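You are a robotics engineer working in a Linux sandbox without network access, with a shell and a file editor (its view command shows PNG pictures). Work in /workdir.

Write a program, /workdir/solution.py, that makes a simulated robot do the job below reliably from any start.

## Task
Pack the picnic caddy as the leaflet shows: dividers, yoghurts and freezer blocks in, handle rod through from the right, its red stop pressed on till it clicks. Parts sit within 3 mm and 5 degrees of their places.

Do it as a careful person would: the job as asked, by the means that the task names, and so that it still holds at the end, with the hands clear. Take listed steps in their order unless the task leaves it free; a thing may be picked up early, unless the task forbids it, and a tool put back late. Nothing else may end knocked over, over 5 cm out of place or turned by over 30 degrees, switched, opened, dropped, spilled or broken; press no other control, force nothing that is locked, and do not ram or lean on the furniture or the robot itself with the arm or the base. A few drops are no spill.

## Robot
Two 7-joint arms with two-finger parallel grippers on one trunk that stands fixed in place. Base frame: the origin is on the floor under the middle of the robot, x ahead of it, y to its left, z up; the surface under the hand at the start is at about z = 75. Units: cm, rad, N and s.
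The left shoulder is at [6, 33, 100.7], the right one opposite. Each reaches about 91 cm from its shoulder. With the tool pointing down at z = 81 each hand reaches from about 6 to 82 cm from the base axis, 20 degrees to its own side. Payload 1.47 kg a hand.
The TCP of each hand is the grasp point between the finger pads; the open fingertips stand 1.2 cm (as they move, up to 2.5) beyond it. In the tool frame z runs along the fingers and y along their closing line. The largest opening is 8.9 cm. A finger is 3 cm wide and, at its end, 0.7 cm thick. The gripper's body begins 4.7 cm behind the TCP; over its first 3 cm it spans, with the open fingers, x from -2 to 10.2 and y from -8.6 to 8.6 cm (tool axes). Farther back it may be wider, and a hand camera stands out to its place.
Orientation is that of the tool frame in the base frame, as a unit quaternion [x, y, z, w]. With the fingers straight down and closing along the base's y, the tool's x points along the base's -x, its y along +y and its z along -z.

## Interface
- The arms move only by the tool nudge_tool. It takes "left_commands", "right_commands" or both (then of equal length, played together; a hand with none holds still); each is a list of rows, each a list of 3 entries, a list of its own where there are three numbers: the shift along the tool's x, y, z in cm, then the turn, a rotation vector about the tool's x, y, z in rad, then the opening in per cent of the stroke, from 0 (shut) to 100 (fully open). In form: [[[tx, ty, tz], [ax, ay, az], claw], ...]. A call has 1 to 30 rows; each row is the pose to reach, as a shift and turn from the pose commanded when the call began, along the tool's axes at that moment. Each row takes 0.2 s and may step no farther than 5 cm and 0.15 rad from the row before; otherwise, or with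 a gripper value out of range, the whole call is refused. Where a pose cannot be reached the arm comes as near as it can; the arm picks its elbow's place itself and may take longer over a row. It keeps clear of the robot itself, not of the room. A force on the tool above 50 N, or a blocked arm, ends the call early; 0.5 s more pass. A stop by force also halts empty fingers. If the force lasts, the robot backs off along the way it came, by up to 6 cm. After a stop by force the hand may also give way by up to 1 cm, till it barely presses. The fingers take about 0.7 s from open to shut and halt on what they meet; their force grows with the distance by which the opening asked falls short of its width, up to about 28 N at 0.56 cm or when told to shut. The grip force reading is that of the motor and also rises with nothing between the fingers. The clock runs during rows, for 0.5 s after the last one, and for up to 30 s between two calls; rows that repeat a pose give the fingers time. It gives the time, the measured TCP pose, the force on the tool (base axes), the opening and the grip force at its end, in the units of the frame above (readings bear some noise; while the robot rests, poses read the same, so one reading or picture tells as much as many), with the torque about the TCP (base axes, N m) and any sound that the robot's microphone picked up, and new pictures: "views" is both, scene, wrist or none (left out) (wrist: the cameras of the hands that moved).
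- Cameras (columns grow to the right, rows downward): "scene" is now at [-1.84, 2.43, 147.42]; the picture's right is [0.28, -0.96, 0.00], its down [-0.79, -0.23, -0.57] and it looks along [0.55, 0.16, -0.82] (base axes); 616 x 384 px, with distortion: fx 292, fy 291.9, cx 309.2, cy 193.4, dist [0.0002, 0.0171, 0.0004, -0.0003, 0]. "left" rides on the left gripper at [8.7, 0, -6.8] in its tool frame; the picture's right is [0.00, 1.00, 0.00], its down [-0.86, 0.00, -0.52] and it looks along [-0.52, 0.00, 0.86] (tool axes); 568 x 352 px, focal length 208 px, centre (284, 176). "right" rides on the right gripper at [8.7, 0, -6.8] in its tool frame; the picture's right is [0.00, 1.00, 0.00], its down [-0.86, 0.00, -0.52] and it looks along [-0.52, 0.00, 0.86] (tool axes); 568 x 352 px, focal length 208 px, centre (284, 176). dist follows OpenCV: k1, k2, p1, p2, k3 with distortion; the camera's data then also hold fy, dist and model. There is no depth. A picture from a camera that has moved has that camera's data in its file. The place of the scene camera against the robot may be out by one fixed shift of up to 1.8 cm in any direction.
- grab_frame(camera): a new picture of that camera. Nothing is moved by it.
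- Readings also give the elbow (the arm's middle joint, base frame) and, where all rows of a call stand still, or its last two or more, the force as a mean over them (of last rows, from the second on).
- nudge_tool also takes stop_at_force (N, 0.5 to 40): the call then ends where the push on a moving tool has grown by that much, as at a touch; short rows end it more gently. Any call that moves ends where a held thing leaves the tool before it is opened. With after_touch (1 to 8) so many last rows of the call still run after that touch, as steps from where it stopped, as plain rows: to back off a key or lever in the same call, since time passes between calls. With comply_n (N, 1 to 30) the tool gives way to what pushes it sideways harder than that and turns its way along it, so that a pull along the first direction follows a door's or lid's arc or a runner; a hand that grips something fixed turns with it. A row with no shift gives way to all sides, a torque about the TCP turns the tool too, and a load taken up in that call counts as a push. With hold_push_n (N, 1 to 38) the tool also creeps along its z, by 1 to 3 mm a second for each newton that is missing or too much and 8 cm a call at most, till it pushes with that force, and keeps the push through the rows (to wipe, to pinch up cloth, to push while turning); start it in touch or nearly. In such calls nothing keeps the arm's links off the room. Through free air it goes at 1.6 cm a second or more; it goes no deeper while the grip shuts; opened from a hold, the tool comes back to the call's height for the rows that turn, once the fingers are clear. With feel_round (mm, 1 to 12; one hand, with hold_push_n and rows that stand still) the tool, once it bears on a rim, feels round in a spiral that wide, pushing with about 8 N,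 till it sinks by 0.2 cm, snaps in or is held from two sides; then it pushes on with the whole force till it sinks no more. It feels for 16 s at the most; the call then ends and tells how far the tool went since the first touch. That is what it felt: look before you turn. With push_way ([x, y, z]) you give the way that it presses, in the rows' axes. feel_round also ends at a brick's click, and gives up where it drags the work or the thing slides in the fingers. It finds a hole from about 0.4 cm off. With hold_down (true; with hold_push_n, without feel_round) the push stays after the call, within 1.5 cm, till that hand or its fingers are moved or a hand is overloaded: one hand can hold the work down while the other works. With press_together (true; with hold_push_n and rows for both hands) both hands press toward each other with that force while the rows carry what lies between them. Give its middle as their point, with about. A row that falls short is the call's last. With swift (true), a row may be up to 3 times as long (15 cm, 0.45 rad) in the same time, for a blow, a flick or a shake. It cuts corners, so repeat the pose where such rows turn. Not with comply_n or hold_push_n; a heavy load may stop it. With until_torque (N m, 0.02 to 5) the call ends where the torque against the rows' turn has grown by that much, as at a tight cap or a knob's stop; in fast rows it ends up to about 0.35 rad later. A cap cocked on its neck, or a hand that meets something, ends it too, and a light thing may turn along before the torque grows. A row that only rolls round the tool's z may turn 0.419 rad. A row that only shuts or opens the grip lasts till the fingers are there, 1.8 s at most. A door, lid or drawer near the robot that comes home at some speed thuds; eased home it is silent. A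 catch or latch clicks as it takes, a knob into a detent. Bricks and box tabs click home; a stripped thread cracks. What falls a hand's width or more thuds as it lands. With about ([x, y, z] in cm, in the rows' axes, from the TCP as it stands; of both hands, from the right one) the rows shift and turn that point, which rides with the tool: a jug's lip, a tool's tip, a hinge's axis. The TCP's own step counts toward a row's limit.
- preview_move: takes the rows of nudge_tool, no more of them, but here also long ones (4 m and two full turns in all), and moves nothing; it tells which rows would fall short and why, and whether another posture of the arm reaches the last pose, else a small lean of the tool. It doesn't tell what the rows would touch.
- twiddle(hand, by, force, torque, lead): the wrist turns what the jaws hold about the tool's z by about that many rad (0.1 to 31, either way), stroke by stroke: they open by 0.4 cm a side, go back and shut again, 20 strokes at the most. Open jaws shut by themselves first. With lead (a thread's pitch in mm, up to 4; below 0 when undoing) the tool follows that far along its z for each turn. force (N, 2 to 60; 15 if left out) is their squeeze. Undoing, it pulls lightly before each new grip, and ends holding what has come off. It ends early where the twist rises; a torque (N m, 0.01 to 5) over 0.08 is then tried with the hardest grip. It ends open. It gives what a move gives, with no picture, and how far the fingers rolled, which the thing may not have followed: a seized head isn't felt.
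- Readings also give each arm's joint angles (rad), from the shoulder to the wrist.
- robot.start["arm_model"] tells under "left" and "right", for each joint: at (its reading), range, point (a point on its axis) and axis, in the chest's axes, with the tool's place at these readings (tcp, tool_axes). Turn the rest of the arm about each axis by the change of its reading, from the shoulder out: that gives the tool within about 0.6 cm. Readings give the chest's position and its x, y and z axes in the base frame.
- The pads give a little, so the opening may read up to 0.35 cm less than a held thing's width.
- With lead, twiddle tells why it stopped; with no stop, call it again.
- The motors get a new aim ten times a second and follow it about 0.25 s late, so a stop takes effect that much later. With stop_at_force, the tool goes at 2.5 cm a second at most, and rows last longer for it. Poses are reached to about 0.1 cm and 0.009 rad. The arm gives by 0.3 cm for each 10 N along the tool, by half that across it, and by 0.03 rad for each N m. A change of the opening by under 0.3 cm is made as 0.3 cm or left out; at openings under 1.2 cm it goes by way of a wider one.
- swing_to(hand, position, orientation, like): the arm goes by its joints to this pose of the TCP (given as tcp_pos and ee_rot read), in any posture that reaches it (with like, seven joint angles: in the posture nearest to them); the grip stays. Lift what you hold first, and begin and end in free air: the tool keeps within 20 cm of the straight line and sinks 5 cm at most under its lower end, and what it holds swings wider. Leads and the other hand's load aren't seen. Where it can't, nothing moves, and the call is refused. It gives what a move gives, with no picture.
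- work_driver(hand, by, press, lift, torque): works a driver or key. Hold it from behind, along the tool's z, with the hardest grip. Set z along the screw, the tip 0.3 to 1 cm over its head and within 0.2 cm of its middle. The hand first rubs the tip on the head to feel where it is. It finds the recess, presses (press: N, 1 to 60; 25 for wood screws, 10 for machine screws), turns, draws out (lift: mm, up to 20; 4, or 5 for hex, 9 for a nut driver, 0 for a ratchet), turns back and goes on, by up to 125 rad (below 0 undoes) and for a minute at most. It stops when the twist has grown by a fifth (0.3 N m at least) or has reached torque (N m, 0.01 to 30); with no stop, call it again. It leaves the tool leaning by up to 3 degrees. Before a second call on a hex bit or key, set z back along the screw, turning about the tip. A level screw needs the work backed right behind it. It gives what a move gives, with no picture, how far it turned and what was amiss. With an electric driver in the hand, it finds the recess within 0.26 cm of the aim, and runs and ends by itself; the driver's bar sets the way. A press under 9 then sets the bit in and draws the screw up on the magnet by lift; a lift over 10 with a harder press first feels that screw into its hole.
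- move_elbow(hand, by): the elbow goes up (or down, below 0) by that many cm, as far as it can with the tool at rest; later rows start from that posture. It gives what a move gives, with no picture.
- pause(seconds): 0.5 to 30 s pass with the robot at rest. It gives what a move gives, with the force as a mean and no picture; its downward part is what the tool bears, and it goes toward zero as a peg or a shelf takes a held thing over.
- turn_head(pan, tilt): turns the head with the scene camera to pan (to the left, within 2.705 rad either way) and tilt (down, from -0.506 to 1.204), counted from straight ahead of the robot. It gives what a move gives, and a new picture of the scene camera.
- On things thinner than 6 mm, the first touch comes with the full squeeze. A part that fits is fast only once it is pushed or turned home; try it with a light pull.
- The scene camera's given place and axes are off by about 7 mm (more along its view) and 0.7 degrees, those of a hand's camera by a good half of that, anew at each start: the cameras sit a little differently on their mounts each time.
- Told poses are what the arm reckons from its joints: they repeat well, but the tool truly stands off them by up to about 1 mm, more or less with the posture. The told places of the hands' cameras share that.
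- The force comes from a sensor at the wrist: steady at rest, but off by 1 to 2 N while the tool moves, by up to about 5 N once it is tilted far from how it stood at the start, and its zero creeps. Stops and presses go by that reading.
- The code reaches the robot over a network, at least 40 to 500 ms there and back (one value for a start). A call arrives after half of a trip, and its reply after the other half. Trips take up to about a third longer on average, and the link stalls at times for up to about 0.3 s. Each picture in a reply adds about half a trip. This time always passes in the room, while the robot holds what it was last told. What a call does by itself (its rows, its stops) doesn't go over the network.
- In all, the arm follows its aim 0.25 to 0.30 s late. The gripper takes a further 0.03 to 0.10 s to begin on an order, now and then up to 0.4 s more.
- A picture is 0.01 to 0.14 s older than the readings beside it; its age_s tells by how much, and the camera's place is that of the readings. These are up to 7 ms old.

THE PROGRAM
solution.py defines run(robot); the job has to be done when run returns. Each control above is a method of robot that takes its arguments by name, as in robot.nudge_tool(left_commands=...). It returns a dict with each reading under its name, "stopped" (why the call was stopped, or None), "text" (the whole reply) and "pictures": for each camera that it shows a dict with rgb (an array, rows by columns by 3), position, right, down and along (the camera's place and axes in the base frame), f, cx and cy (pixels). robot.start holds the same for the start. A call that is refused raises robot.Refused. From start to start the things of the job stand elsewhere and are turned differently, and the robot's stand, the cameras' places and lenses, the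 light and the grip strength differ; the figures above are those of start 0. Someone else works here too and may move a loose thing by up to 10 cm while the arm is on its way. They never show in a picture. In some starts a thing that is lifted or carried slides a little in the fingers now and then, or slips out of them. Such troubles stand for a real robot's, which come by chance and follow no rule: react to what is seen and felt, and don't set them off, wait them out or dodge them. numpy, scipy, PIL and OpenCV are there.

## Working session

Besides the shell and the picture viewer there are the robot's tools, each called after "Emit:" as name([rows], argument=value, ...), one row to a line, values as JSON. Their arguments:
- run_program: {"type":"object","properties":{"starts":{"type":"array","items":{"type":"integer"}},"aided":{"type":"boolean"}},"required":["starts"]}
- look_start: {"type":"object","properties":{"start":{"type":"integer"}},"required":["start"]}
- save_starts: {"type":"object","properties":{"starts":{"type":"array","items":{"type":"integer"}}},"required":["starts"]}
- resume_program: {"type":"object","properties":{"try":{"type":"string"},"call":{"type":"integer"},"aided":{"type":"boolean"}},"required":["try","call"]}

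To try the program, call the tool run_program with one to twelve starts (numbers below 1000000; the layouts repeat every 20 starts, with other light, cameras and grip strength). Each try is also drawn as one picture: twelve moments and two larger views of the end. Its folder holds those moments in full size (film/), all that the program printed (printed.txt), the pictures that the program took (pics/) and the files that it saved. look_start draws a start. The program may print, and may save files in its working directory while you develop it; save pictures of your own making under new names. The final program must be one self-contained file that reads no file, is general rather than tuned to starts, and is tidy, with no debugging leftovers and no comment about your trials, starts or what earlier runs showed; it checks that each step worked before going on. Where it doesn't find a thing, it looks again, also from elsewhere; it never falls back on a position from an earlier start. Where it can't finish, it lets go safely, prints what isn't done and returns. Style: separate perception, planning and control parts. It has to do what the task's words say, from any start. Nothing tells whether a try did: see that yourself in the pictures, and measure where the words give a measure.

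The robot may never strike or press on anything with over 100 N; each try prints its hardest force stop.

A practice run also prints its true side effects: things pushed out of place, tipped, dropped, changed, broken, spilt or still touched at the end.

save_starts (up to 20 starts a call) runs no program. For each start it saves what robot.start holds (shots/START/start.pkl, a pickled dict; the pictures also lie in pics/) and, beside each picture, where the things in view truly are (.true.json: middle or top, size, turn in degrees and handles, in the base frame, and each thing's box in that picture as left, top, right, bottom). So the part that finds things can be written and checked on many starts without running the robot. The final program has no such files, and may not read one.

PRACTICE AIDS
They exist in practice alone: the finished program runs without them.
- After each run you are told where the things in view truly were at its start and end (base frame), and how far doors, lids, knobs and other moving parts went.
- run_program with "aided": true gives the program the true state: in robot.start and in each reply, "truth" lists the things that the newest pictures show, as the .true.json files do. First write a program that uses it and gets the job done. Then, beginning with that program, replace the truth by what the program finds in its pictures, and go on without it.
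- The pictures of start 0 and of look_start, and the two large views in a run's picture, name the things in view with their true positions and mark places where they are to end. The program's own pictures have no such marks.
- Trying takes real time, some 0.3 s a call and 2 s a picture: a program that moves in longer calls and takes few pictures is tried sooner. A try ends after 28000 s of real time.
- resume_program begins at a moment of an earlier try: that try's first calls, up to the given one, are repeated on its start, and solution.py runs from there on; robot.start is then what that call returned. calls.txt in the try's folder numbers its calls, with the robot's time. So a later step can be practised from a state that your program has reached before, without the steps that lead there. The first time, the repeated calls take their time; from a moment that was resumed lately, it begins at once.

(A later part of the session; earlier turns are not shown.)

```bash
cd /workdir && cat src/b_kit.py src/d_find.py
```

```text
# ======================================================================================
# The kit and the gripper
# ======================================================================================
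# The caddy's frame lies on the table under its middle: x to the right and y to the back,
# for someone who faces its label. Every part's frame lies in the part's middle.

CADDY_HALF_LENGTH, CADDY_HALF_WIDTH = 12.14, 6.24
GABLE_INSIDE, WALL_INSIDE, LINER = 11.49, 5.75, 0.3
WALL_TOP, FLOOR_TOP = 5.48, 0.7
GROOVE_WIDTH, GROOVES = 0.6, (-5.68, 0.0, 5.68)
HOLE_HEIGHT, HOLE_RADIUS, CADDY_HEIGHT = 14.04, 0.74, 15.8
DIVIDER_HEIGHT, DIVIDER_THICKNESS = 4.8, 0.5
ROD_TIP, ROD_SHOULDER, ROD_NECK, ROD_END = -13.5, -12.4, 12.1, 13.5
CAP_FOOT, CAP_WIDTH = 3.97, 1.76
TABLE_TOP, TRAY_FLOOR, TRAY_RIM, ROD_CRADLE = 75.0, 0.4, 1.2, 0.48


def caddy_shape():
    half, wide, slot = CADDY_HALF_LENGTH, CADDY_HALF_WIDTH, GROOVE_WIDTH / 2
    ear = [(1.72, 11.0)] + [(1.72 * c, CADDY_HEIGHT - 1.72 * (1 - s)) for c, s, _ in ring(1, 0, 24)[:7]]
    roof = [(wide, 0), (wide, 5.83), (1.7, 12.28)]
    corners = [box((-half, half), (-wide, wide), (0, FLOOR_TOP))]
    holes = []
    stops = [-GABLE_INSIDE - slot, *GROOVES, GABLE_INSIDE + slot]
    for s in (-1, 1):
        faces = (s * GABLE_INSIDE, s * half)
        for outline in (roof, ear):
            corners.append([(x, t * y, z) for x in faces for y, z in outline for t in (-1, 1)])
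        holes += [(HOLE_RADIUS, shift(x, 0, HOLE_HEIGHT) @ turn(Y, 90)) for x in faces]
        corners.append(box((-half, half), (s * WALL_INSIDE, s * wide), (0, WALL_TOP)))
        for a, b in zip(stops, stops[1:]):
            corners.append(box((a + slot, b - slot), (s * (WALL_INSIDE - LINER), s * WALL_INSIDE),
                               (0, WALL_TOP)))
        for t in (-1, 1):
            corners.append(box((s * (GABLE_INSIDE - LINER), s * GABLE_INSIDE),
                               (t * slot, t * WALL_INSIDE), (0, WALL_TOP)))
    return Shape(corners, 0.5, holes)


def divider_shape(length, slots, side):
    """A plate along x, with slots from its middle to its upper (side 1) or lower edge."""
    faces, edge, slot = np.array([-0.5, 0.5]) * DIVIDER_THICKNESS, side * DIVIDER_HEIGHT / 2, 0.29
    stops = [-length / 2 - slot, *slots, length / 2 + slot]
    teeth = [box((a + slot, b - slot), faces, (0, edge)) for a, b in zip(stops, stops[1:])]
    return Shape([box((-length / 2, length / 2), faces, (0, -edge))] + teeth, 0.3)


def tray_shape():
    outline = [(15 - 1.2 * (1 - c), 10.5 - 1.2 * (1 - s)) for c, s, _ in ring(1, 0, 12)[:4]]
    floor = [(i * x, j * y, z) for x, y in outline for i in (-1, 1) for j in (-1, 1) for z in (0, TRAY_FLOOR)]
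    rims = [box((-14, 14), (s * 10.1, s * 10.5), (0, TRAY_RIM)) for s in (-1, 1)]
    rims += [box((s * 14.6, s * 15), (-9.5, 9.5), (0, TRAY_RIM)) for s in (-1, 1)]
    return Shape([floor] + rims, 1.0)


def clips_shape():
    """What holds the dividers and the rod on the left tray."""
    clips = [(x, 3.2, 0.65) for x in (-11.1, -3.7, 3.7, 11.1)] + [(x, -1.8, 0.65) for x in (-11.1, -3.7)]
    clips += [(x, y, half) for x in (-8.4, 8.4) for y, half in ((8.0, 0.65), (-7.2, 1.15))]
    return Shape([box((x - 0.7, x + 0.7), (y - half, y + half), (0, 2.0)) for x, y, half in clips], 0.7)


def backdrop_shape():
    """The room kept for the leaflet, which leans back, and for the crockery and whatever else stands beside it."""
    slabs = [[(x, y, z) for x in (-18, 18) for z in (low, low + 7) for y in (22 + 0.42 * z, 45)]
             for low in range(0, 28, 7)]
    sides = [box((18 * s, 80 * s), (y, 45), (0, z)) for s in (-1, 1) for y, z in ((22, 18), (25.5, 28))]
    return Shape(slabs + sides + [box((-45, -31), (15, 45), (0, 9.5))], 20)


def yoghurt_shape(*radii):
    return turned_shape(list(zip(radii, (-4.9, -3.65, -1.65, -0.3, 1.5, 3.4, 4.9))), (0, 6), 0.4)


SHAPES = {
    'caddy': caddy_shape(),
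    'tray': tray_shape(),
    'clips': clips_shape(),
    'backdrop': backdrop_shape(),
    'leeway': Shape([box((-CADDY_HALF_LENGTH - 8, CADDY_HALF_LENGTH + 8), (-10, 10), (0, CADDY_HEIGHT))], 20),
    'short divider': divider_shape(11.4, (0.0,), 1),
    'long divider': divider_shape(22.8, GROOVES, -1),
    'freezer block': Shape([blunt_box((-2.17, 2.17), (-2.17, 2.17), (-4.85, CAP_FOOT), 0.24),
                            np.vstack([ring(CAP_WIDTH / 2, z, 12) for z in (3.9, 4.85)])], 0.45),
    'grape yoghurt': yoghurt_shape(1.69, 1.83, 2.21, 2.16, 2.28, 2.3, 2.35),
    'orange yoghurt': yoghurt_shape(1.7, 1.85, 2.24, 2.18, 2.33, 2.39, 2.36),
    'rod': turned_shape([(0.3, ROD_TIP), (0.41, ROD_TIP + 0.12), (0.41, ROD_SHOULDER), (0.55, ROD_SHOULDER),
                         (0.675, ROD_SHOULDER + 0.13), (0.675, ROD_NECK), (1.125, ROD_NECK),
                         (1.125, ROD_END - 0.35), (0.8, ROD_END)], (0, 1, 4, 6, 7, 8), 0.3),
    'stop': turned_shape([(1.15, -0.9), (1.15, 0.62), (0.87, 0.9)], (0, 1, 2), 0.2),
}

WIDTHS = {'caddy': 0.8, 'short divider': 0.5, 'long divider': 0.5, 'freezer block': 4.34,
          'grape yoghurt': 4.48, 'orange yoghurt': 4.65, 'rod': 1.35, 'stop': 2.3}
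COUNTS = {'orange yoghurt': 3, 'grape yoghurt': 3, 'freezer block': 2, 'long divider': 1, 'short divider': 3,
          'rod': 1, 'stop': 1}

# What tells a part's top from its bottom: points on its slot, hole or cap, points beside that, and lines of sight.
MARKS = {kind: ([box((-x, x), (0,), side * np.linspace(0.5, 2.0, 4)) for x in (0.03, 0.9)], (Y, -Y))
         for kind, side in (('short divider', 1), ('long divider', -1))}
MARKS['stop'] = [ring(0.2, -0.9, 8), ring(0.8, -0.9, 8)], (Z,)
MARKS['freezer block'] = [ring(0.4, CAP_FOOT, 8), ring(1.7, CAP_FOOT, 8)], (-Z,)


def cell(kind, column, row):
    return shift(5.68 * (column - 2.5), 2.84 * row, FLOOR_TOP - SHAPES[kind].low[2])


def rod_place(tip):
    """The rod's pose in line with the holes, with its tip at this x."""
    return shift(tip - ROD_TIP, 0, HOLE_HEIGHT) @ turn(Y, 90)


def stop_place(short):
    """The stop's pose in line with the threaded rod, this far short of home."""
    return shift(ROD_SHOULDER - 0.7 - short, 0, HOLE_HEIGHT - 0.065) @ turn(Y, -90)


BACK, FRONT = 1, -1
DIVIDERS = ([('short divider', flat(x, 0, FLOOR_TOP + DIVIDER_HEIGHT / 2, 90)) for x in GROOVES]
            + [('long divider', shift(z=FLOOR_TOP + DIVIDER_HEIGHT / 2))])
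ITEMS = [(kind, cell(kind, column, row)) for kind, row, columns in (
    ('freezer block', BACK, (2,)), ('freezer block', FRONT, (3,)),
    ('grape yoghurt', BACK, (1, 3, 4)), ('orange yoghurt', FRONT, (1, 2, 4))) for column in columns]
ROD_HOME, STOP_HOME = rod_place(CADDY_HALF_LENGTH - ROD_NECK + ROD_TIP), stop_place(0)
PLACES = DIVIDERS + ITEMS + [('rod', ROD_HOME), ('stop', STOP_HOME)]

FULL_OPENING = 8.89
PAD_HALF_WIDTH, PAD_THICKNESS, PAD_LENGTH = 1.5, 0.65, 3.8
PAD_MIDDLE = 1.6 * Z
CAMERA_PLACE = np.array([8.7, 0, -6.8])


def fingertip(opening):
    """How far the fingertips stand beyond the TCP; they swing on links."""
    return float(np.sqrt(5.5 ** 2 - (opening / 2 - 0.9) ** 2) - 2.95)


def gripper_corners(opening):
    """The gripper in its tool frame: the two pads first, the camera last."""
    half, tip = opening / 2, fingertip(opening)
    knuckle, knuckle_z = np.interp(opening, (0, 2.5, 5.2, 8.9), (5.1, 5.9, 6.9, 8.3)), -3.7 - 0.35 * opening
    pads, links = [], []
    for s in (-1, 1):
        pads.append(box((-PAD_HALF_WIDTH, PAD_HALF_WIDTH), (s * half, s * (half + PAD_THICKNESS)),
                        (tip - PAD_LENGTH, tip)))
        links.append(box((-0.85, 0.85), (s * (half + 0.3), s * (half + 1.3)), (tip - 4.5, tip - 1.0)))
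        outline = [(half + 0.3, tip - 3.8), (half + 1.7, tip - 3.8), (knuckle, knuckle_z),
                   (4.5, -8.5), (1.5, -8.5), (0.9 + 0.3 * half, -4.7)]
        links.append([(x, s * y, z) for y, z in outline for x in (-1.3, 1.3)])
    body = np.vstack([box((-2.3, 2.9), (-5, 5), (-4.7,)), box((-3.6, 3.6), (-5, 5), (-11, -16))])
    return pads + links + [body, box((-5.5, -2), (-2, 2), (-7.5, -12)), box((6.5, 10.2), (-2, 2), (-6.2, -9.5))]


WRIST = box((-4.5, 4.5), (-4.5, 4.5), (-16, -28))


@lru_cache(None)
def gripper_shape(opening):
    """The gripper with the wrist behind it."""
    return Shape(gripper_corners(opening) + [WRIST], 0.5)


def arm_solids(tool, opening, elbow, with_camera):
    """A gripper and the forearm that leads to it, in the tool frame."""
    forearm = np.vstack([joint + box(*[(-6, 6)] * 3) for joint in (-25 * Z, apply(inverse(tool), elbow))])
    return Solids(gripper_corners(opening)[:None if with_camera else -1] + [WRIST, forearm])


# ======================================================================================
# Perception: finding things by their colour and shape
# ======================================================================================

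YAW_STEPS = {'tray': 3, 'caddy': 5, 'short divider': 6, 'long divider': 3, 'rod': 2.5}
ON_A_TRAY = ('freezer block', 'grape yoghurt', 'orange yoghurt', 'short divider')
UPSIDE_DOWN = turn(X, 180)
RESTING = spreads(0.6, 0.6, 0.04, 0.2, 0.2, 4)
PROPPED = spreads(0.6, 0.6, 0.6, 4, 4, 4)
LIKELY, PLAIN = 1.25, 1.9


def pixel_grid(view):
    return np.stack(np.meshgrid(*map(np.arange, view.size)), -1)


def balance_white(view):
    """Take the camera's colour cast from the commonest bright colour at the table's level."""
    spots = view.on_level(pixel_grid(view)[::3, ::3], TABLE_TOP)
    colours = view.rgb[::3, ::3][(np.abs(spots[..., :2] - [42, 15]) < [20, 50]).all(-1)].astype('f4') + 1
    if len(colours) < 200:
        return
    colours = colours[colours.sum(1) >= np.quantile(colours.sum(1), 0.4)]
    casts, clipped = np.log((colours + 12) / (colours[:, 1:2] + 12)), colours.max(1) > 250
    seeds = casts[::1 + len(casts) // 150]
    distances = np.linalg.norm(seeds[:, None] - casts, axis=2)
    votes = np.exp(-0.5 * (distances / 0.025) ** 2) @ (colours.mean(1) ** 2 * np.where(clipped, 0.2, 1))
    white = np.argmax(votes * np.exp(-0.5 * (np.linalg.norm(seeds, axis=1) / 0.28) ** 2))
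    colours = colours[(distances[white] < 0.08) & ~clipped]
    if len(colours) > 30:
        view.mount.gains = np.median(colours.mean(1, keepdims=True) / colours, axis=0)


def free_range(view, kind, known):
    """For each pixel, how far it sees before a known body; 0 on the arms, and on bodies with the kind's colour."""
    ranges, eye = np.full(view.rgb.shape[:2], 500, 'f4'), view.camera[:3, 3]
    things = [(*arm, True) for arm in view.arms]
    things += [(body.shape, body.at(view.tools), body.kind == kind) for body in known if body.kind != 'tray']
    for solids, frame, masked in things:
        own = np.full_like(ranges, 500)
        pieces = [apply(frame, corners) for corners in solids.corners]
        for reach, points in sorted(((np.linalg.norm(p - eye, axis=1).max(), p) for p in pieces), key=lambda p: -p[0]):
            if (apply(inverse(view.camera), points)[:, 2] > 0.5).all():
                cv2.fillConvexPoly(own, cv2.convexHull(view.project(points)[0].round().astype(np.int32)), reach)
        covered = own < 500
        if masked or view.likeness(kind)[covered].sum() > 0.12 * covered.sum():
            own[covered] = 0
        ranges = np.minimum(ranges, own)
    for cover in ON_A_TRAY if kind == 'tray' else ():
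        ranges[view.likeness(cover) > 0.5] = 0
    return cv2.erode(ranges, np.ones((3, 3)))


class Evidence:
    """How much the views speak for a kind of thing at points in space; 0.2 where they don't see."""

    def __init__(self, kind, views, known):
        self.kind = kind
        self.layers = [(view, np.dstack([view.likeness(kind), free_range(view, kind, known)])) for view in views]

    def __call__(self, points):
        like, seen = 0.005, 0.025
        for view, image in self.layers:
            pixels, inside = view.project(points)
            colour, free = np.moveaxis(sample(image, pixels, cv2.INTER_NEAREST), -1, 0)
            distance = np.linalg.norm(points - view.camera[:3, 3], axis=-1)
            weight = inside * (distance < free) * (30 / distance) ** 2
            like, seen = like + weight * colour, seen + weight
        return like / seen

    def score(self, frame):
        points, weights = probes(SHAPES[self.kind], frame)
        return float(self(points[None])[0] @ weights)


def attitudes(kind, fallen):
    """The ways, up to a half turn, in which a kind of thing stands or lies."""
    if kind == 'rod' or fallen:
        tipped = turn(X if 'divider' in kind else Y, 90)
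        return [turn(Z, yaw) @ tipped for yaw in np.arange(0, 180, YAW_STEPS.get(kind, 12))]
    if kind == 'freezer block':
        return [turn(Z, yaw) for yaw in range(0, 90, 10)]
    return [turn(Z, yaw) for yaw in np.arange(0, 180, YAW_STEPS.get(kind, 180))]


@lru_cache(None)
def filling(shape, count):
    """Points inside a shape. They crowd toward its ends, which alone tell where it lies along its length."""
    points = shape.low + (shape.high - shape.low) * np.random.default_rng(0).beta(0.6, 0.6, (8000, 3))
    return points[shape.depth(points) < 0][:count]


def probes(shape, frame, cell=0.4):
    """Points inside a shape at a pose and just beside it, with the weights that make a score of their colour."""
    inside = filling(shape, round(400 * cell ** 1.5 + 50))
    beside, random = inside.copy(), np.random.default_rng(0)
    axes = np.argsort(np.abs(frame[2, :3]))
    for index, point in enumerate(beside):
        axis, side = axes[index % 2], index % 4 // 2 * 2 - 1
        point[axis] = side * (shape.high[axis] + random.uniform(1, 3.5) * cell)
    return apply(frame, np.vstack([inside, beside])), np.repeat([1, -0.7], len(inside)) / len(inside)


def at_rest(shape, attitude):
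    """The pose in which a shape that is turned so rests on the level 0."""
    return moved(attitude, -apply(attitude, np.vstack(shape.corners))[:, 2].min() * Z)


def candidates(evidence, area, count, fallen=False, floor=TABLE_TOP):
    """The likeliest poses, with their scores, at rest on a floor within an area that is given by its corners."""
    kind = evidence.kind
    shape, cell = SHAPES[kind], 0.8 if kind in ('tray', 'caddy') else 0.4
    rim = int(np.linalg.norm(np.maximum(-shape.low, shape.high)[:2 if kind == 'tray' else 3]) / cell) + 8
    xs, ys = (np.arange(low - rim * cell, high + rim * cell, cell) for low, high in zip(*area))
    grid = np.stack(np.meshgrid(xs, ys, [floor], indexing='ij'), -1)[:, :, 0]

    @lru_cache(None)
    def level(height):
        return evidence(grid + (TRAY_FLOOR + height * cell) * Z)

    def score_map(frame):
        points, weights = probes(shape, frame, cell)
        return sum(weight * level(k)[rim + i:len(xs) - rim + i, rim + j:len(ys) - rim + j]
                   for (i, j, k), weight in zip(np.round(points / cell).astype(int), weights))

    frames = [at_rest(shape, attitude) for attitude in attitudes(kind, fallen)]
    scores = np.array([score_map(frame) for frame in frames])
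    best = scores.max(0)
    peaks = np.argwhere((best >= cv2.dilate(best, np.ones((7, 7)))) & (best > max(0.15, 0.4 * best.max())))
    peaks = sorted(peaks, key=lambda peak: -best[tuple(peak)])[:count]
    return [(float(best[i, j]), moved(frames[scores[:, i, j].argmax()], grid[rim + i, rim + j])) for i, j in peaks]


def leaning(evidence, frame):
    """The score and the pose, near a given one and at any slant, that has a shape most in its colour."""
    random, points = np.random.default_rng(0), filling(SHAPES[evidence.kind], 120) @ frame[:3, :3].T
    mean, spread = np.zeros(6), np.diag(spreads(1.2, 1.2, 1.5, 20, 20, 12) ** 2)
    for _ in range(20):
        draws = random.multivariate_normal(mean, spread, 200)
        placed = points @ Rotation.from_rotvec(-draws[:, 3:]).as_matrix() + (frame[:3, 3] + draws[:, :3])[:, None]
        scores = (evidence(placed) * (placed[..., 2] > TABLE_TOP)).mean(1) - 0.03 * (draws[:, 3:] ** 2).sum(1)
        best = draws[np.argsort(-scores)[:30]]
        mean, spread = best.mean(0), 0.6 * np.cov(best.T) + 0.4 * spread
    return float(scores.max()), pose(frame[:3, 3] + mean[:3], rotation(mean[3:]) @ frame[:3, :3])


def floor_under(frame, known):
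    """The height of the tray or the table under a pose."""
    on_tray = any((np.abs(apply(inverse(body.pose), frame[:3, 3])) < body.shape.high)[:2].all()
                  for body in known if body.kind == 'tray')
    return TABLE_TOP + TRAY_FLOOR * on_tray


def overlap(body, others):
    """Whether a body takes up room that one of the others has."""
    points = apply(body.at(), filling(body.shape, 150))
    return any(np.mean(other.shape.depth(apply(inverse(other.at()), points)) < 0) > 0.06
               for other in others if other.kind != 'tray' and not holder(other))


def variants(kind, frame, fallen):
    """Poses that the colour alone hardly tells from a given one."""
    frames = [frame]
    if kind == 'freezer block':
        frames += [frame @ turn(Z, 30), frame @ turn(Z, -30)]
    if kind == 'rod':
        frames += [moved(frame, ROD_CRADLE * Z)]
    if kind == 'stop' and fallen and not stands(frame):
        frames = [pose(frame[:3, 3], turn(Z, yaw) @ turn(Y, 90)) for yaw in range(0, 180, 45)]
    if kind in ('rod', 'stop') or fallen:
        frames += [frame @ UPSIDE_DOWN for frame in frames]
    return frames


def mark_score(views, body, known):
    """How plainly the views show a part's slot, dark hole or cap where it should be; below 0 if it isn't there."""
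    points, sights = MARKS[body.kind]
    points, sights = apply(body.pose, np.vstack(points)), np.array(sights) @ body.pose[:3, :3].T
    total, weight = 0.0, 0.2
    for view in views:
        pixels, inside = view.project(points)
        if inside.all() and not hidden(view, points, known).any():
            within, beside = sample(view.colours, pixels.reshape(2, 8, 2)).mean(1)
            contrast = (beside - within)[0] if body.kind == 'stop' else np.linalg.norm(beside - within)
            facing = max(0.0, max(sights @ unit((body.pose - view.camera)[:3, 3])) - 0.2)
            total, weight = total + facing * np.clip(contrast / (beside[0] + 1) - 0.1, -0.2, 0.2), weight + facing
    return float(total / weight)


def best_fit(kind, frame, views, known, spread):
    """The body that fits the views best, of those at about a pose."""
    bodies = [Body(kind, variant) for variant in variants(kind, frame, spread is PROPPED)]
    near = sorted(views, key=lambda view: -fame(view, bodies[0]))[:4]
    for body in bodies:
        fit(near, {body: spread}, known, reaches=(8, 5, 3, 2))
        if 0.4 < body.support < AMPLE_SUPPORT and ('divider' in kind or not stands(body.origin)):
            try_around(near, body, body.origin if spread is PROPPED else body.pose, known, spread, 0.0)
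        if not stands(body.pose):
            fit(near, {body: PROPPED}, known)
            lowest = min(apply(body.pose, body.shape.skeleton), key=lambda point: point[2])
            sunk = floor_under(pose(lowest), known) - lowest[2]
            if sunk > 0.2:
                body.pose = moved(body.pose, sunk * Z)
                fit(near, {body: RESTING}, known)
        body.mark = mark_score(views, body, known) if kind in MARKS else 0.0
    return max(bodies, key=merit)


def choose(evidence, bodies, known, count, least):
    """The best of some fitted bodies that are clear of each other, and are seen at least so clearly."""
    totals = [merit(body) + evidence.score(body.pose) for body in bodies]
    found = []
    for index in np.argsort(totals)[::-1]:
        if totals[index] > least and len(found) < count and not overlap(bodies[index], known + found):
            found.append(bodies[index])
    return found


def grounded(frame, known):
    """A pose that was found at the table's level, raised onto the tray if it lies over one."""
    return moved(frame, (floor_under(frame, known) - TABLE_TOP) * Z)


def find(kind, views, area, known, count, floors, credible):
    """Up to count further credible bodies of a kind that rest in the usual way within an area.

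    Unless those are plain to see, bodies that lie or lean anyhow on the floors compete with them;
    floors pairs areas with their heights.
    """
    def fitted(frames, spread):
        return [body for body in (best_fit(kind, frame, views, known, spread) for frame in frames) if credible(body)]

    evidence = Evidence(kind, views, known)
    bodies = fitted([grounded(frame, known) for _, frame in candidates(evidence, area, count + 3)], RESTING)
    if sum(body.support > SURE_SUPPORT for body in choose(evidence, bodies, known, count, PLAIN)) < count:
        seeds = [seed for (area, floor), fallen in product(floors, (False, True))
                 for seed in candidates(evidence, area, count + 1, fallen, floor)]
        frames = [grounded(frame, known) for frame in best_of(seeds, count + 3)]
        slanted = best_of([leaning(evidence, frame) for frame in frames], count + 1)
        bodies += fitted(frames[:count + 1] + slanted, PROPPED)
    return choose(evidence, bodies, known, count, LIKELY)


def best_of(scored, count):
    return [frame for _, frame in sorted(scored, key=lambda pair: -pair[0])[:count]]


def fame(view, body):
    """How large and how whole a view would show a body."""
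    frame = body.at(view.tools)
    inside = view.project(apply(frame, body.shape.skeleton))[1]
    return inside.mean() / np.linalg.norm(frame[:3, 3] - view.camera[:3, 3])


def near_by(views, body):
    """Whether any of the views is near enough to judge a part."""
    return max(fame(view, body) for view in views) > 1 / 48


def stands(frame):
    return abs(frame[2, 2]) > 0.97
```

```bash
cd /workdir && cat src/d_table.py src/e_plan.py
```

```text
# ======================================================================================
# Perception: the state of the table
# ======================================================================================

REACHABLE = ((22, -70), (72, 70))
TABLE_FRONT = 13
HELD = spreads(0.15, 0.1, 0.15, 0.6, 1.5, 0.6)
SEATED = spreads(0.04, 0.04, 0.02, 0.2, 0.2, 0.3)
THREADED = spreads(0.6, 0.04, 0.02, 0.2, 0.2, 0.2)


def label_score(views, frame, bodies):
    """How much the front wall of a caddy at this pose looks like the label; 0.2 where it isn't seen."""
    points = apply(frame, box(np.linspace(-3.5, 3.5, 8), (-CADDY_HALF_WIDTH - 0.1,), np.linspace(2.3, 3.8, 4)))
    total, weight = 0.2 * 0.05, 0.05
    for view in views:
        pixels, inside = view.project(points)
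        toward = view.camera[:3, 3] - points
        area = np.maximum(0, unit(toward) @ -frame[:3, 1] - 0.15) * 30 ** 2 / (toward ** 2).sum(1)
        area *= inside & ~hidden(view, points, bodies)
        total += np.mean(area * sample(view.likeness('label'), pixels[None])[0])
        weight += np.mean(area)
    return total / weight


def aim_roughly(view, bodies):
    """Turn a camera on its mount till known bodies fall on their colours."""
    slides = np.stack(np.meshgrid(*[np.arange(-24, 25)] * 2), -1).reshape(-1, 1, 2)
    pixels = {body: view.project(apply(body.at(), filling(body.shape, 100)))[0] for body in bodies}
    scores = sum(sample(view.likeness(body.kind), pixels[body] + slides).mean(1) for body in bodies)
    across, down = slides[scores.argmax(), 0] / view.focal
    view.mount.error = view.mount.error @ pose(matrix=rotation((down, -across, 0)))


def misfit(kind, frame, place):
    """How far a pose is off a part's place, in units of the 3 mm and 5 degrees that are allowed."""
    offset = inverse(place) @ frame
    angle = angle_between(offset[:3, 2], Z)
    if 'divider' in kind or kind == 'freezer block':
        angle = np.hypot(angle, wrap(yaw_of(offset), 180 if 'divider' in kind else 90))
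    return float(max(np.linalg.norm(offset[:3, 3]) / 0.3, angle / 5))


def slide(body, before):
    """How far either end of a body lies from where it was with another pose."""
    ends = [body.shape.low * Z, body.shape.high * Z]
    return float(np.abs(apply(before, ends) - apply(body.pose, ends)).max())


def in_grooves(kind, frame):
    """The place of a divider that stands so near to it that it has to be in those grooves; else None."""
    return next((place for other, place in DIVIDERS
                 if other == kind and misfit(kind, frame, place) < 3 and abs(frame[2, 3] - place[2, 3]) < 0.3), None)


def play(body):
    """How far a body may be from where it is thought to be."""
    if body.carrier in HANDS:
        return HELD
    if body.carrier and body.kind == 'rod' and misfit('rod', body.pose, ROD_HOME) < 4:
        return THREADED
    return SEATED if body.carrier and in_grooves(body.kind, body.pose) is not None else RESTING


class Table:
    """What the pictures have shown of the two trays, the caddy and the parts."""

    def __init__(self):
        self.mounts = {hand: Mount(spreads(0.4, 0.4, 0.5, 0.6, 0.6, 0.6)) for hand in HANDS}
        self.mounts['scene'] = Mount(spreads(1.2, 1.2, 1.2, 0.8, 0.8, 0.8))
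        self.trays, self.caddy, self.parts = [], None, []
        self.known, self.clues, self.failed_poses = False, [], []

    @property
    def bodies(self):
        return [*self.trays, *filter(None, [self.caddy]), *self.parts]

    @property
    def frame(self):
        """On the table midway between the trays, with x toward the right one and y to the back."""
        left, right = (tray.pose[:3, 3] for tray in self.trays)
        return flat(*(left + right)[:2] / 2, TABLE_TOP, heading(right - left))

    @property
    def half_gap(self):
        return gap(*(tray.pose for tray in self.trays))[0] / 2 - SHAPES['tray'].high[0]

    def area(self, beyond, front, back):
        """Corners of the area that reaches so far beyond the trays' inner edges, and around their middles."""
        half = self.half_gap + beyond
        corners = apply(self.frame, box((-half, half), (-front, back), (0,)))[:, :2]
        return corners.min(0), corners.max(0)

    def obstacles(self, *apart_from):
        """The resting bodies, and the room kept for the leaflet and whatever else stands at the back."""
        fixtures = [Body('backdrop', self.frame), Body('clips', self.trays[0].pose)]
        return [body for body in self.bodies if body not in apart_from and not holder(body)] + fixtures

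    def of_kind(self, kind):
        return [part for part in self.parts if part.kind == kind]

    def missing(self):
        return [kind for kind, count in COUNTS.items() if len(self.of_kind(kind)) < count]

    def packed(self):
        return [part for part in self.parts if part.carrier is self.caddy]

    def held_by(self, hand):
        return next((body for body in self.bodies if body.carrier == hand), None)

    def seated(self, kind, place, limit):
        """The part of a kind that sits at a place in the caddy, within a limit of misfit."""
        return next((part for part in self.of_kind(kind)
                     if part.carrier is self.caddy and misfit(kind, part.pose, place) < limit), None)

    def spare(self, kind):
        """The parts of a kind that are neither held nor in one of their places."""
        placed = [self.seated(kind, place, 1 if 'divider' in kind else 4) for other, place in PLACES if other == kind]
        return [part for part in self.of_kind(kind) if part not in placed and not holder(part)]

    def rest(self, part, frame):
        """Note that a body rests at a pose in the base frame; in the caddy it moves with that."""
        if part is self.caddy:
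            part.pose, part.carrier = flat(*frame[:2, 3], TABLE_TOP, yaw_of(frame)), None
            return
        local = inverse(self.caddy.pose) @ frame
        reach = CADDY_HALF_LENGTH + ROD_END * (local[2, 3] > 12)
        inside = (np.abs(local[:2, 3]) < [reach, CADDY_HALF_WIDTH]).all()
        place = in_grooves(part.kind, local)
        part.pose, part.carrier = (local if place is None else place, self.caddy) if inside else (frame, None)

    def forget(self, part, tools):
        self.parts.remove(part)
        self.clues.append(part.at(tools)[:3, 3])

    def sketch(self, views):
        """Roughly place the trays, and the caddy between them."""
        frames = [frame for _, frame in candidates(Evidence('tray', views, []), REACHABLE, 6)]
        frames = frames[:1] + [frame for frame in frames if gap(frame, frames[0])[0] > 40][:1]
        if len(frames) < 2:
            raise Trouble('the two trays were not found')
        self.trays = [Body('tray', pose(frame[:3, 3], frame @ turn(Z, 180 * (frame[1, 0] > 0))))
                      for frame in sorted(frames, key=lambda frame: -frame[1, 3])]
        self.caddy = Body('caddy', self.spot_caddy(views))

    def spot_caddy(self, views):
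        others = [part for part in self.parts if part.carrier is not self.caddy]
        found = candidates(Evidence('caddy', views, others), self.area(0, 8, 17), 1)
        if not found:
            raise Trouble('the caddy was not found')
        return found[0][1]

    def calibrate(self, views, scene):
        """From views all round: find everything, and with it how each camera sits on its mount."""
        mounts = [self.mounts[hand] for hand in HANDS]
        self.parts = []
        self.sketch(views + [scene])
        fit(views, {body: RESTING for body in self.bodies}, [], mounts, (12, 8, 6, 4, 3, 2))
        for _ in range(2):
            self.add_missing(views)
            fit(views, {body: RESTING if stands(body.pose) else PROPPED for body in [self.caddy, *self.parts]},
                self.trays, mounts, (4, 3, 2, 1.5))
        if self.caddy.support < LEAST_SUPPORT:
            raise Trouble('the caddy was not seen clearly')
        aim_roughly(scene, self.bodies)
        fit([scene], {body: SEATED for body in self.bodies}, [], [scene.mount], (5, 4, 3, 2, 2))
        self.read_label(views + [scene])
        self.known = True

    def read_label(self, views):
        """Tell the empty caddy's front from its back."""
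        self.caddy.pose = max((self.caddy.pose, self.caddy.pose @ turn(Z, 180)),
                              key=lambda frame: label_score(views, frame, self.bodies))

    def add_packed(self, views):
        """Find missing parts that are in their places in the caddy."""
        for kind, place in PLACES:
            if kind in self.missing() and not self.seated(kind, place, 4):
                part = best_fit(kind, self.caddy.pose @ place, views, self.bodies, RESTING)
                there = misfit(kind, inverse(self.caddy.pose) @ part.pose, place) < 4
                enough = SURE_SUPPORT if 'divider' in kind else CLEAR_SUPPORT
                if there and part.shown and part.support > enough and near_by(views, part):
                    self.parts.append(part)
                    self.rest(part, self.squared(part))

    def add_missing(self, views, fallen=False):
        """Find parts that are missing: those that rest in the usual way, and if asked those that have fallen."""
        corners = apply(self.caddy.pose, self.caddy.shape.skeleton)[:, :2]
        floors = [(self.area(37, TABLE_FRONT, 19), TABLE_TOP)]
        floors += [((corners.min(0), corners.max(0)), TABLE_TOP + level) for level in (5.1, 10.1)]
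        for kind in self.missing():
            count = COUNTS[kind] - len(self.of_kind(kind))
            for part in find(kind, views, self.area(37, TABLE_FRONT, 17), self.bodies, count, floors * fallen,
                             lambda body: near_by(views, body) and self.bears(body)):
                self.parts.append(part)
                self.rest(part, self.squared(part))

    def bears(self, body):
        """Whether a body would be on the table or on something else, rather than in the air."""
        points = apply(body.pose, body.shape.skeleton)
        gaps = [other.shape.depth(apply(inverse(other.at()), points)).min() for other in self.obstacles()]
        over_the_table = (inverse(self.frame) @ body.pose)[1, 3] > -TABLE_FRONT
        return over_the_table and min(points[:, 2].min() - TABLE_TOP, *gaps) < 0.9

    def squared(self, part):
        """A part's pose with a set spin: for a standing yoghurt or block nearest to the trays', for the rod x down."""
        if part.kind == 'rod':
            return spun(part.pose, -Z)
        if part.kind not in dict(ITEMS) or not stands(part.pose):
            return part.pose
        off = yaw_of(part.pose) - yaw_of(self.trays[1].pose)
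        return part.pose @ turn(Z, wrap(off, 90) - off if part.kind == 'freezer block' else -off)

    def confirm(self, views, *bodies):
        """Follow bodies that are about where they were thought to be; gives those that aren't.

        One that seems to have moved has to be seen more clearly.
        """
        free = {body: play(body) for body in bodies}
        if self.caddy in bodies:
            free = {**dict.fromkeys(self.packed(), SEATED), **free}
        before = {body: body.pose for body in free}
        fit(views, free, self.bodies, reaches=(4, 3, 2, 1.5))
        for body in bodies:
            boxed_in = body.carrier is self.caddy and body.kind != 'rod'
            enough = CLEAR_SUPPORT if boxed_in else AMPLE_SUPPORT
            if body.shown and body.support < enough and free[body] is not SEATED:
                others = [other for other in self.bodies if other is not body]
                try_around(views, body, before[body], others, play(body), 0.1)
        astray = [body for body in bodies
                  if body.support < (CLEAR_SUPPORT if gap(before[body], body.pose)[0] > 1 else LEAST_SUPPORT)]
        for body in set(bodies) - set(astray):
            body.doubts = 0
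        for body in free:
            if body in astray or free[body] is SEATED:
                body.pose = before[body]
        return astray

    def track(self, views, *bodies):
        astray = self.confirm(views, *bodies)
        for body in astray:
            body.doubts += 1
        if astray:
            raise Trouble(f'the {astray[0].kind} is not where it was')

    def review(self, views, from_above=False):
        """Check all that the views show: follow the caddy wherever it went, forget parts that are gone.

        Items in their compartments are judged only from above, unless they are in doubt.
        """
        if self.confirm(views, self.caddy) and self.caddy.shown:
            frame = self.spot_caddy(views)
            self.caddy.pose = min((frame, frame @ turn(Z, 180)), key=lambda option: gap(option, self.caddy.pose)[1])
            self.confirm(views, self.caddy)
        for part in [part for part in self.parts if part.doubts and not part.carrier]:
            self.forget(part, None)
        settled = [] if from_above else [self.seated(kind, place, 4) for kind, place in ITEMS]
        resting = [part for part in self.parts if not holder(part) and near_by(views, part)
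                   and (part.doubts or play(part) is not SEATED and part not in settled)]
        for part in self.confirm(views, *resting):
            if part.shown:
                self.forget(part, None)


# ======================================================================================
# Planning: reach, clearance and paths
# ======================================================================================

SHOULDERS = {'left': np.array([6, 33, 100.7]), 'right': np.array([6, -33, 100.7])}
SIDES = {'left': 1, 'right': -1}
OTHER = {'left': 'right', 'right': 'left'}
UPPER_ARM, FOREARM, FOREARM_BEND, WRIST_OFFSET, WRIST_LENGTH = 29.8, 35.1, 0.222, 7.6, 24.7
EASY_STRETCH, LONGEST_STRETCH = 58.0, 63.3
TABLE_HALF_LENGTH = 62
TOOL_DOWN = pose(matrix=np.diag([-1.0, 1, -1]))


def pointing(position, yaw, pitch=0.0):
    """A tool pose that points down; its camera looks toward yaw, raised by pitch."""
    return shift(*position) @ turn(Z, yaw) @ turn(Y, -pitch) @ TOOL_DOWN


def lean_and_yaw(tool):
    lean = unit(np.cross(-Z, tool[:3, 2])) * np.radians(angle_between(-Z, tool[:3, 2]))
    return lean, yaw_of(rotation(-lean) @ (tool @ TOOL_DOWN)[:3, :3])


def posture(hand, tool):
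    """The wrist, the elbow and the last joint's angle, with the elbow on top."""
    along, shoulder = tool[:3, 2], SHOULDERS[hand]
    wrist = flange = tool[:3, 3] - WRIST_LENGTH * along - shoulder
    for _ in range(4):
        span, normal = np.linalg.norm(wrist), unit(np.cross(Z, wrist))
        cosine = (span ** 2 + FOREARM ** 2 - UPPER_ARM ** 2) / (2 * span * FOREARM)
        from_elbow = rotation(normal * np.arccos(np.clip(cosine, -1, 1))) @ unit(wrist)
        hinge = np.cross(rotation(normal * FOREARM_BEND) @ from_elbow, along)
        hinge = unit(np.sign(hinge @ normal) * hinge + 0.3 * (normal - (normal @ along) * along))
        wrist = flange - WRIST_OFFSET * np.cross(along, hinge)
    roll = SIDES[hand] * np.degrees(np.arctan2(hinge @ tool[:3, 0], -hinge @ tool[:3, 1]))
    return shoulder + wrist, shoulder + wrist - FOREARM * from_elbow, float(roll)


def stretch(hand, tool):
    return float(np.linalg.norm(posture(hand, tool)[0] - SHOULDERS[hand]))


def strain(hand, tool):
    """0 where the arm holds this pose with ease, 1 at the limit of what it should be asked."""
    wrist, _, roll = posture(hand, tool)
    span, overhang = np.linalg.norm(wrist - SHOULDERS[hand]), np.linalg.norm((wrist - SHOULDERS[hand])[:2])
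    return max(0.0, (span - EASY_STRETCH) / (LONGEST_STRETCH - EASY_STRETCH), (26 - span) / 10, (14 - overhang) / 10,
               (abs(roll) - 125) / 35)


def bearing(hand, spot):
    return heading(spot - SHOULDERS[hand])


def nearer_hand(spot):
    return min(HANDS, key=lambda hand: np.linalg.norm(spot - SHOULDERS[hand]))


def within_reach(hand, tool):
    """The pose, drawn in toward the shoulder as far as the arm needs."""
    inward = unit((SHOULDERS[hand] - tool[:3, 3]) * [1, 1, 0])
    options = [moved(tool, way * inward) for way in range(0, 40, 2)]
    return next((option for option in options if strain(hand, option) < 0.75), tool)


def raised(hand, tool, most):
    """The pose, raised by as much as the arm reaches, up to a limit."""
    options = [moved(tool, rise * Z) for rise in np.arange(most, 0, -2)]
    return next((option for option in options if stretch(hand, option) < LONGEST_STRETCH - 1.5), tool)


def parking_pose(table, hand, aside):
    """A pose over a hand's own side; where the table ends, it goes back toward the robot instead."""
    x, y, _ = table.trays[HANDS.index(hand)].pose[:3, 3]
    spot = np.array([np.clip(x, 40, 48), SIDES[hand] * max(abs(y) + 8, 35 + aside), TABLE_TOP + 29])
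    beyond = max(0.0, abs(apply(inverse(table.frame), spot)[0]) - TABLE_HALF_LENGTH)
    spot -= [min(beyond, 10), SIDES[hand] * beyond, 0]
    return pointing(spot, bearing(hand, spot) + SIDES[hand] * 120)


def limbs(hand, tool, opening, elbow=None):
    """Balls, as rows of x, y, z and radius, that enclose a gripper and its forearm."""
    wrist, planned_elbow, _ = posture(hand, tool)
    elbow = planned_elbow if elbow is None else elbow
    balls = [(8.5, 0, -7.7, 2.9), (4.5, 0, -10, 2), (-1, 0, -10, 5), (0, 0, -17, 5), (0, 0, -WRIST_LENGTH, 5.5)]
    for side in (-1, 1):
        balls += [(0, side * (opening / 2 + 0.3), 0.5, 2.2), (0, side * (2.6 + 0.33 * opening), -5.5, 3.2)]
    balls = np.array(balls)
    balls[:, :3] = apply(tool, balls[:, :3])
    return np.vstack([balls, np.c_[np.linspace(wrist, elbow, 6), np.full(6, 6.0)]])


def as_balls(points):
    return np.c_[points, np.zeros(len(points))]


def gap_between(balls, others):
    distances = np.linalg.norm(balls[:, None, :3] - others[:, :3], axis=2)
    return float((distances - balls[:, 3:] - others[:, 3]).min())


def extent(hand, tools, opening, bodies):
    """Points in the tool frame of a gripper and of whatever it holds."""
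    held = [apply(inverse(tools[hand]) @ body.at(tools), body.shape.skeleton)
            for body in bodies if holder(body) == hand]
    return np.vstack([gripper_shape(round(opening, 1)).skeleton, *held])


def separation(a, b, relative, limit):
    """The gap between two shapes, counted up to a limit; relative is the first one's pose in the other's frame."""
    least = limit
    for shape, other, transform in ((a, b, relative), (b, a, inverse(relative))):
        points = apply(transform, shape.skeleton)
        points = points[((points > other.low - limit) & (points < other.high + limit)).all(1)]
        if len(points):
            least = min(least, float(other.depth(points).min()))
    return least


def clearance(shape, frame, obstacles, limit=1.5):
    """The gap between a shape at a pose and some resting bodies, counted up to a limit."""
    return min(separation(shape, body.shape, inverse(body.at()) @ frame, limit) for body in obstacles)


def upward(tool):
    """The most nearly upward direction in which the pads can slide off what lies between them."""
    return unit(Z - tool[2, 1] * tool[:3, 1])


def room_for(tool, opening, obstacles):
    """The gripper's least gap from the obstacles and the table, on its way down to a pose.

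    Open fingers go the last of the way along their pads, and shut ones along their length.
    """
    shape, out = gripper_shape(round(opening, 1)), upward(tool) if opening else -tool[:3, 2]
    offsets = [rise * out for rise in (0, 1.5)] + [3.5 * out + rise * Z for rise in (0, 2.5, 5.5, 8.5, 12)]
    above_table = apply(tool, shape.skeleton)[:, 2].min() - TABLE_TOP
    return min(above_table, *(clearance(shape, moved(tool, offset), obstacles) for offset in offsets))


class Skyline:
    """The height that a hand and its load have to keep over each spot of the table."""

    CELL, CORNER, SIZE = 0.5, np.array([-20.0, -110.0]), (280, 440)
    SIDEWAYS, ABOVE = 2.0, 1.8
    LEAST = TABLE_TOP + 10.3  # a yoghurt may have been put anywhere

    def __init__(self, obstacles):
        solids = [apply(body.at(), corners) for body in obstacles for corners in body.shape.corners]
        heights = np.zeros(self.SIZE, 'f4')
        for corners in sorted(solids, key=lambda corners: corners[:, 2].max()):
            outline = cv2.convexHull(self.cells(corners)[:, ::-1].astype(np.int32))
            cv2.fillConvexPoly(heights, outline, float(corners[:, 2].max()))
        width = 2 * round(self.SIDEWAYS / self.CELL) + 1
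        disc = cv2.getStructuringElement(cv2.MORPH_ELLIPSE, (width, width))
        self.heights = np.maximum(cv2.dilate(heights, disc), self.LEAST) + self.ABOVE

    def cells(self, points):
        cells = np.round((np.asarray(points)[..., :2] - self.CORNER) / self.CELL).astype(int)
        return np.clip(cells, 0, np.array(self.SIZE) - 1)

    def over(self, frame, points):
        """A frame, raised by as much as some points in it need to be clear."""
        points = apply(frame, points)
        return moved(frame, max(0.0, (self.heights[tuple(self.cells(points).T)] - points[:, 2]).max()) * Z)


def line(start, goal, step, turning=None):
    """Poses from one to another; turning is roughly the change of yaw, if it isn't the least."""
    (lean0, yaw0), (lean1, yaw1) = lean_and_yaw(start), lean_and_yaw(goal)
    sweep = wrap(yaw1 - yaw0) if turning is None else turning + wrap(yaw1 - yaw0 - turning)
    way = goal[:3, 3] - start[:3, 3]
    count = max(np.linalg.norm(way) / step, (np.radians(abs(sweep)) + np.linalg.norm(lean1 - lean0)) / 0.135)
    return [pose(start[:3, 3] + t * way, rotation(lean0 + t * (lean1 - lean0))) @ turn(Z, yaw0 + t * sweep) @ TOOL_DOWN
            for t in np.linspace(0, 1, max(1, int(np.ceil(count))) + 1)[1:]]


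def flight(start, goal, turning, points, skyline, bulge, step=4.0):
    """Poses from start to goal: straight up, across above the skyline, and straight down.

    The way across is bent by the bulge.
    """
    across = [start] + line(start, goal, 2.0, turning)
    across = [moved(frame, bulge * np.sin(phase)) for frame, phase in zip(across, np.linspace(0, np.pi, len(across)))]
    heights = np.array([skyline.over(frame, points)[2, 3] for frame in across])
    for _ in heights:
        heights[1:-1] = np.maximum(heights[1:-1], np.maximum(heights[2:], heights[:-2]) - 2.0)
    heights = np.minimum(np.maximum.accumulate(heights), np.maximum.accumulate(heights[::-1])[::-1])
    across = [moved(frame, (height - frame[2, 3]) * Z) for frame, height in zip(across, heights)]
    corners = [across[0], across[0], *across[1:], across[-1], goal]
    poses = [start]
    for corner in corners:
        poses += line(poses[-1], corner, step)
    return thinned(poses, step)


def thinned(poses, step):
    """Drop poses that the rows can skip; a repeated pose stays, as a rest at a corner."""
    result = [poses[0]]
    for here, after in zip(poses[1:], poses[2:]):
        distance, angle = gap(result[-1], after)
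        if distance > step + 0.2 or angle > 7.8 or min(gap(here, after)[0], gap(here, result[-1])[0]) < 1e-6:
            result.append(here)
    return result[1:] + [poses[-1]]


def outlooks(eye, target):
    """Tool poses, each with a cost, whose camera sits near the eye and has the target below the fingers."""
    ahead = np.array([-np.sin(0.42), 0, np.cos(0.42)])
    for swing, scale, rise in product((0, 12, -12, 30, -30), (1, 1.25, 0.8), (0, 5)):
        sight = apply(turn(Z, swing), target - eye) * scale - rise * Z
        for twist in (0, 20, -20, 40, -40, 60, -60):
            tool = pointing((0, 0, 0), heading(sight) + twist,
                            angle_between(-Z, sight) - np.degrees(0.42))
            aim = tool[:3, :3] @ ahead
            tool = turn(unit(np.cross(aim, sight)), max(0.0, angle_between(aim, sight) - 15)) @ tool
            cost = abs(twist) / 100 + abs(swing) / 60 + abs(scale - 1) + rise / 25
            yield cost, moved(tool, target - sight - apply(tool, CAMERA_PLACE))
```

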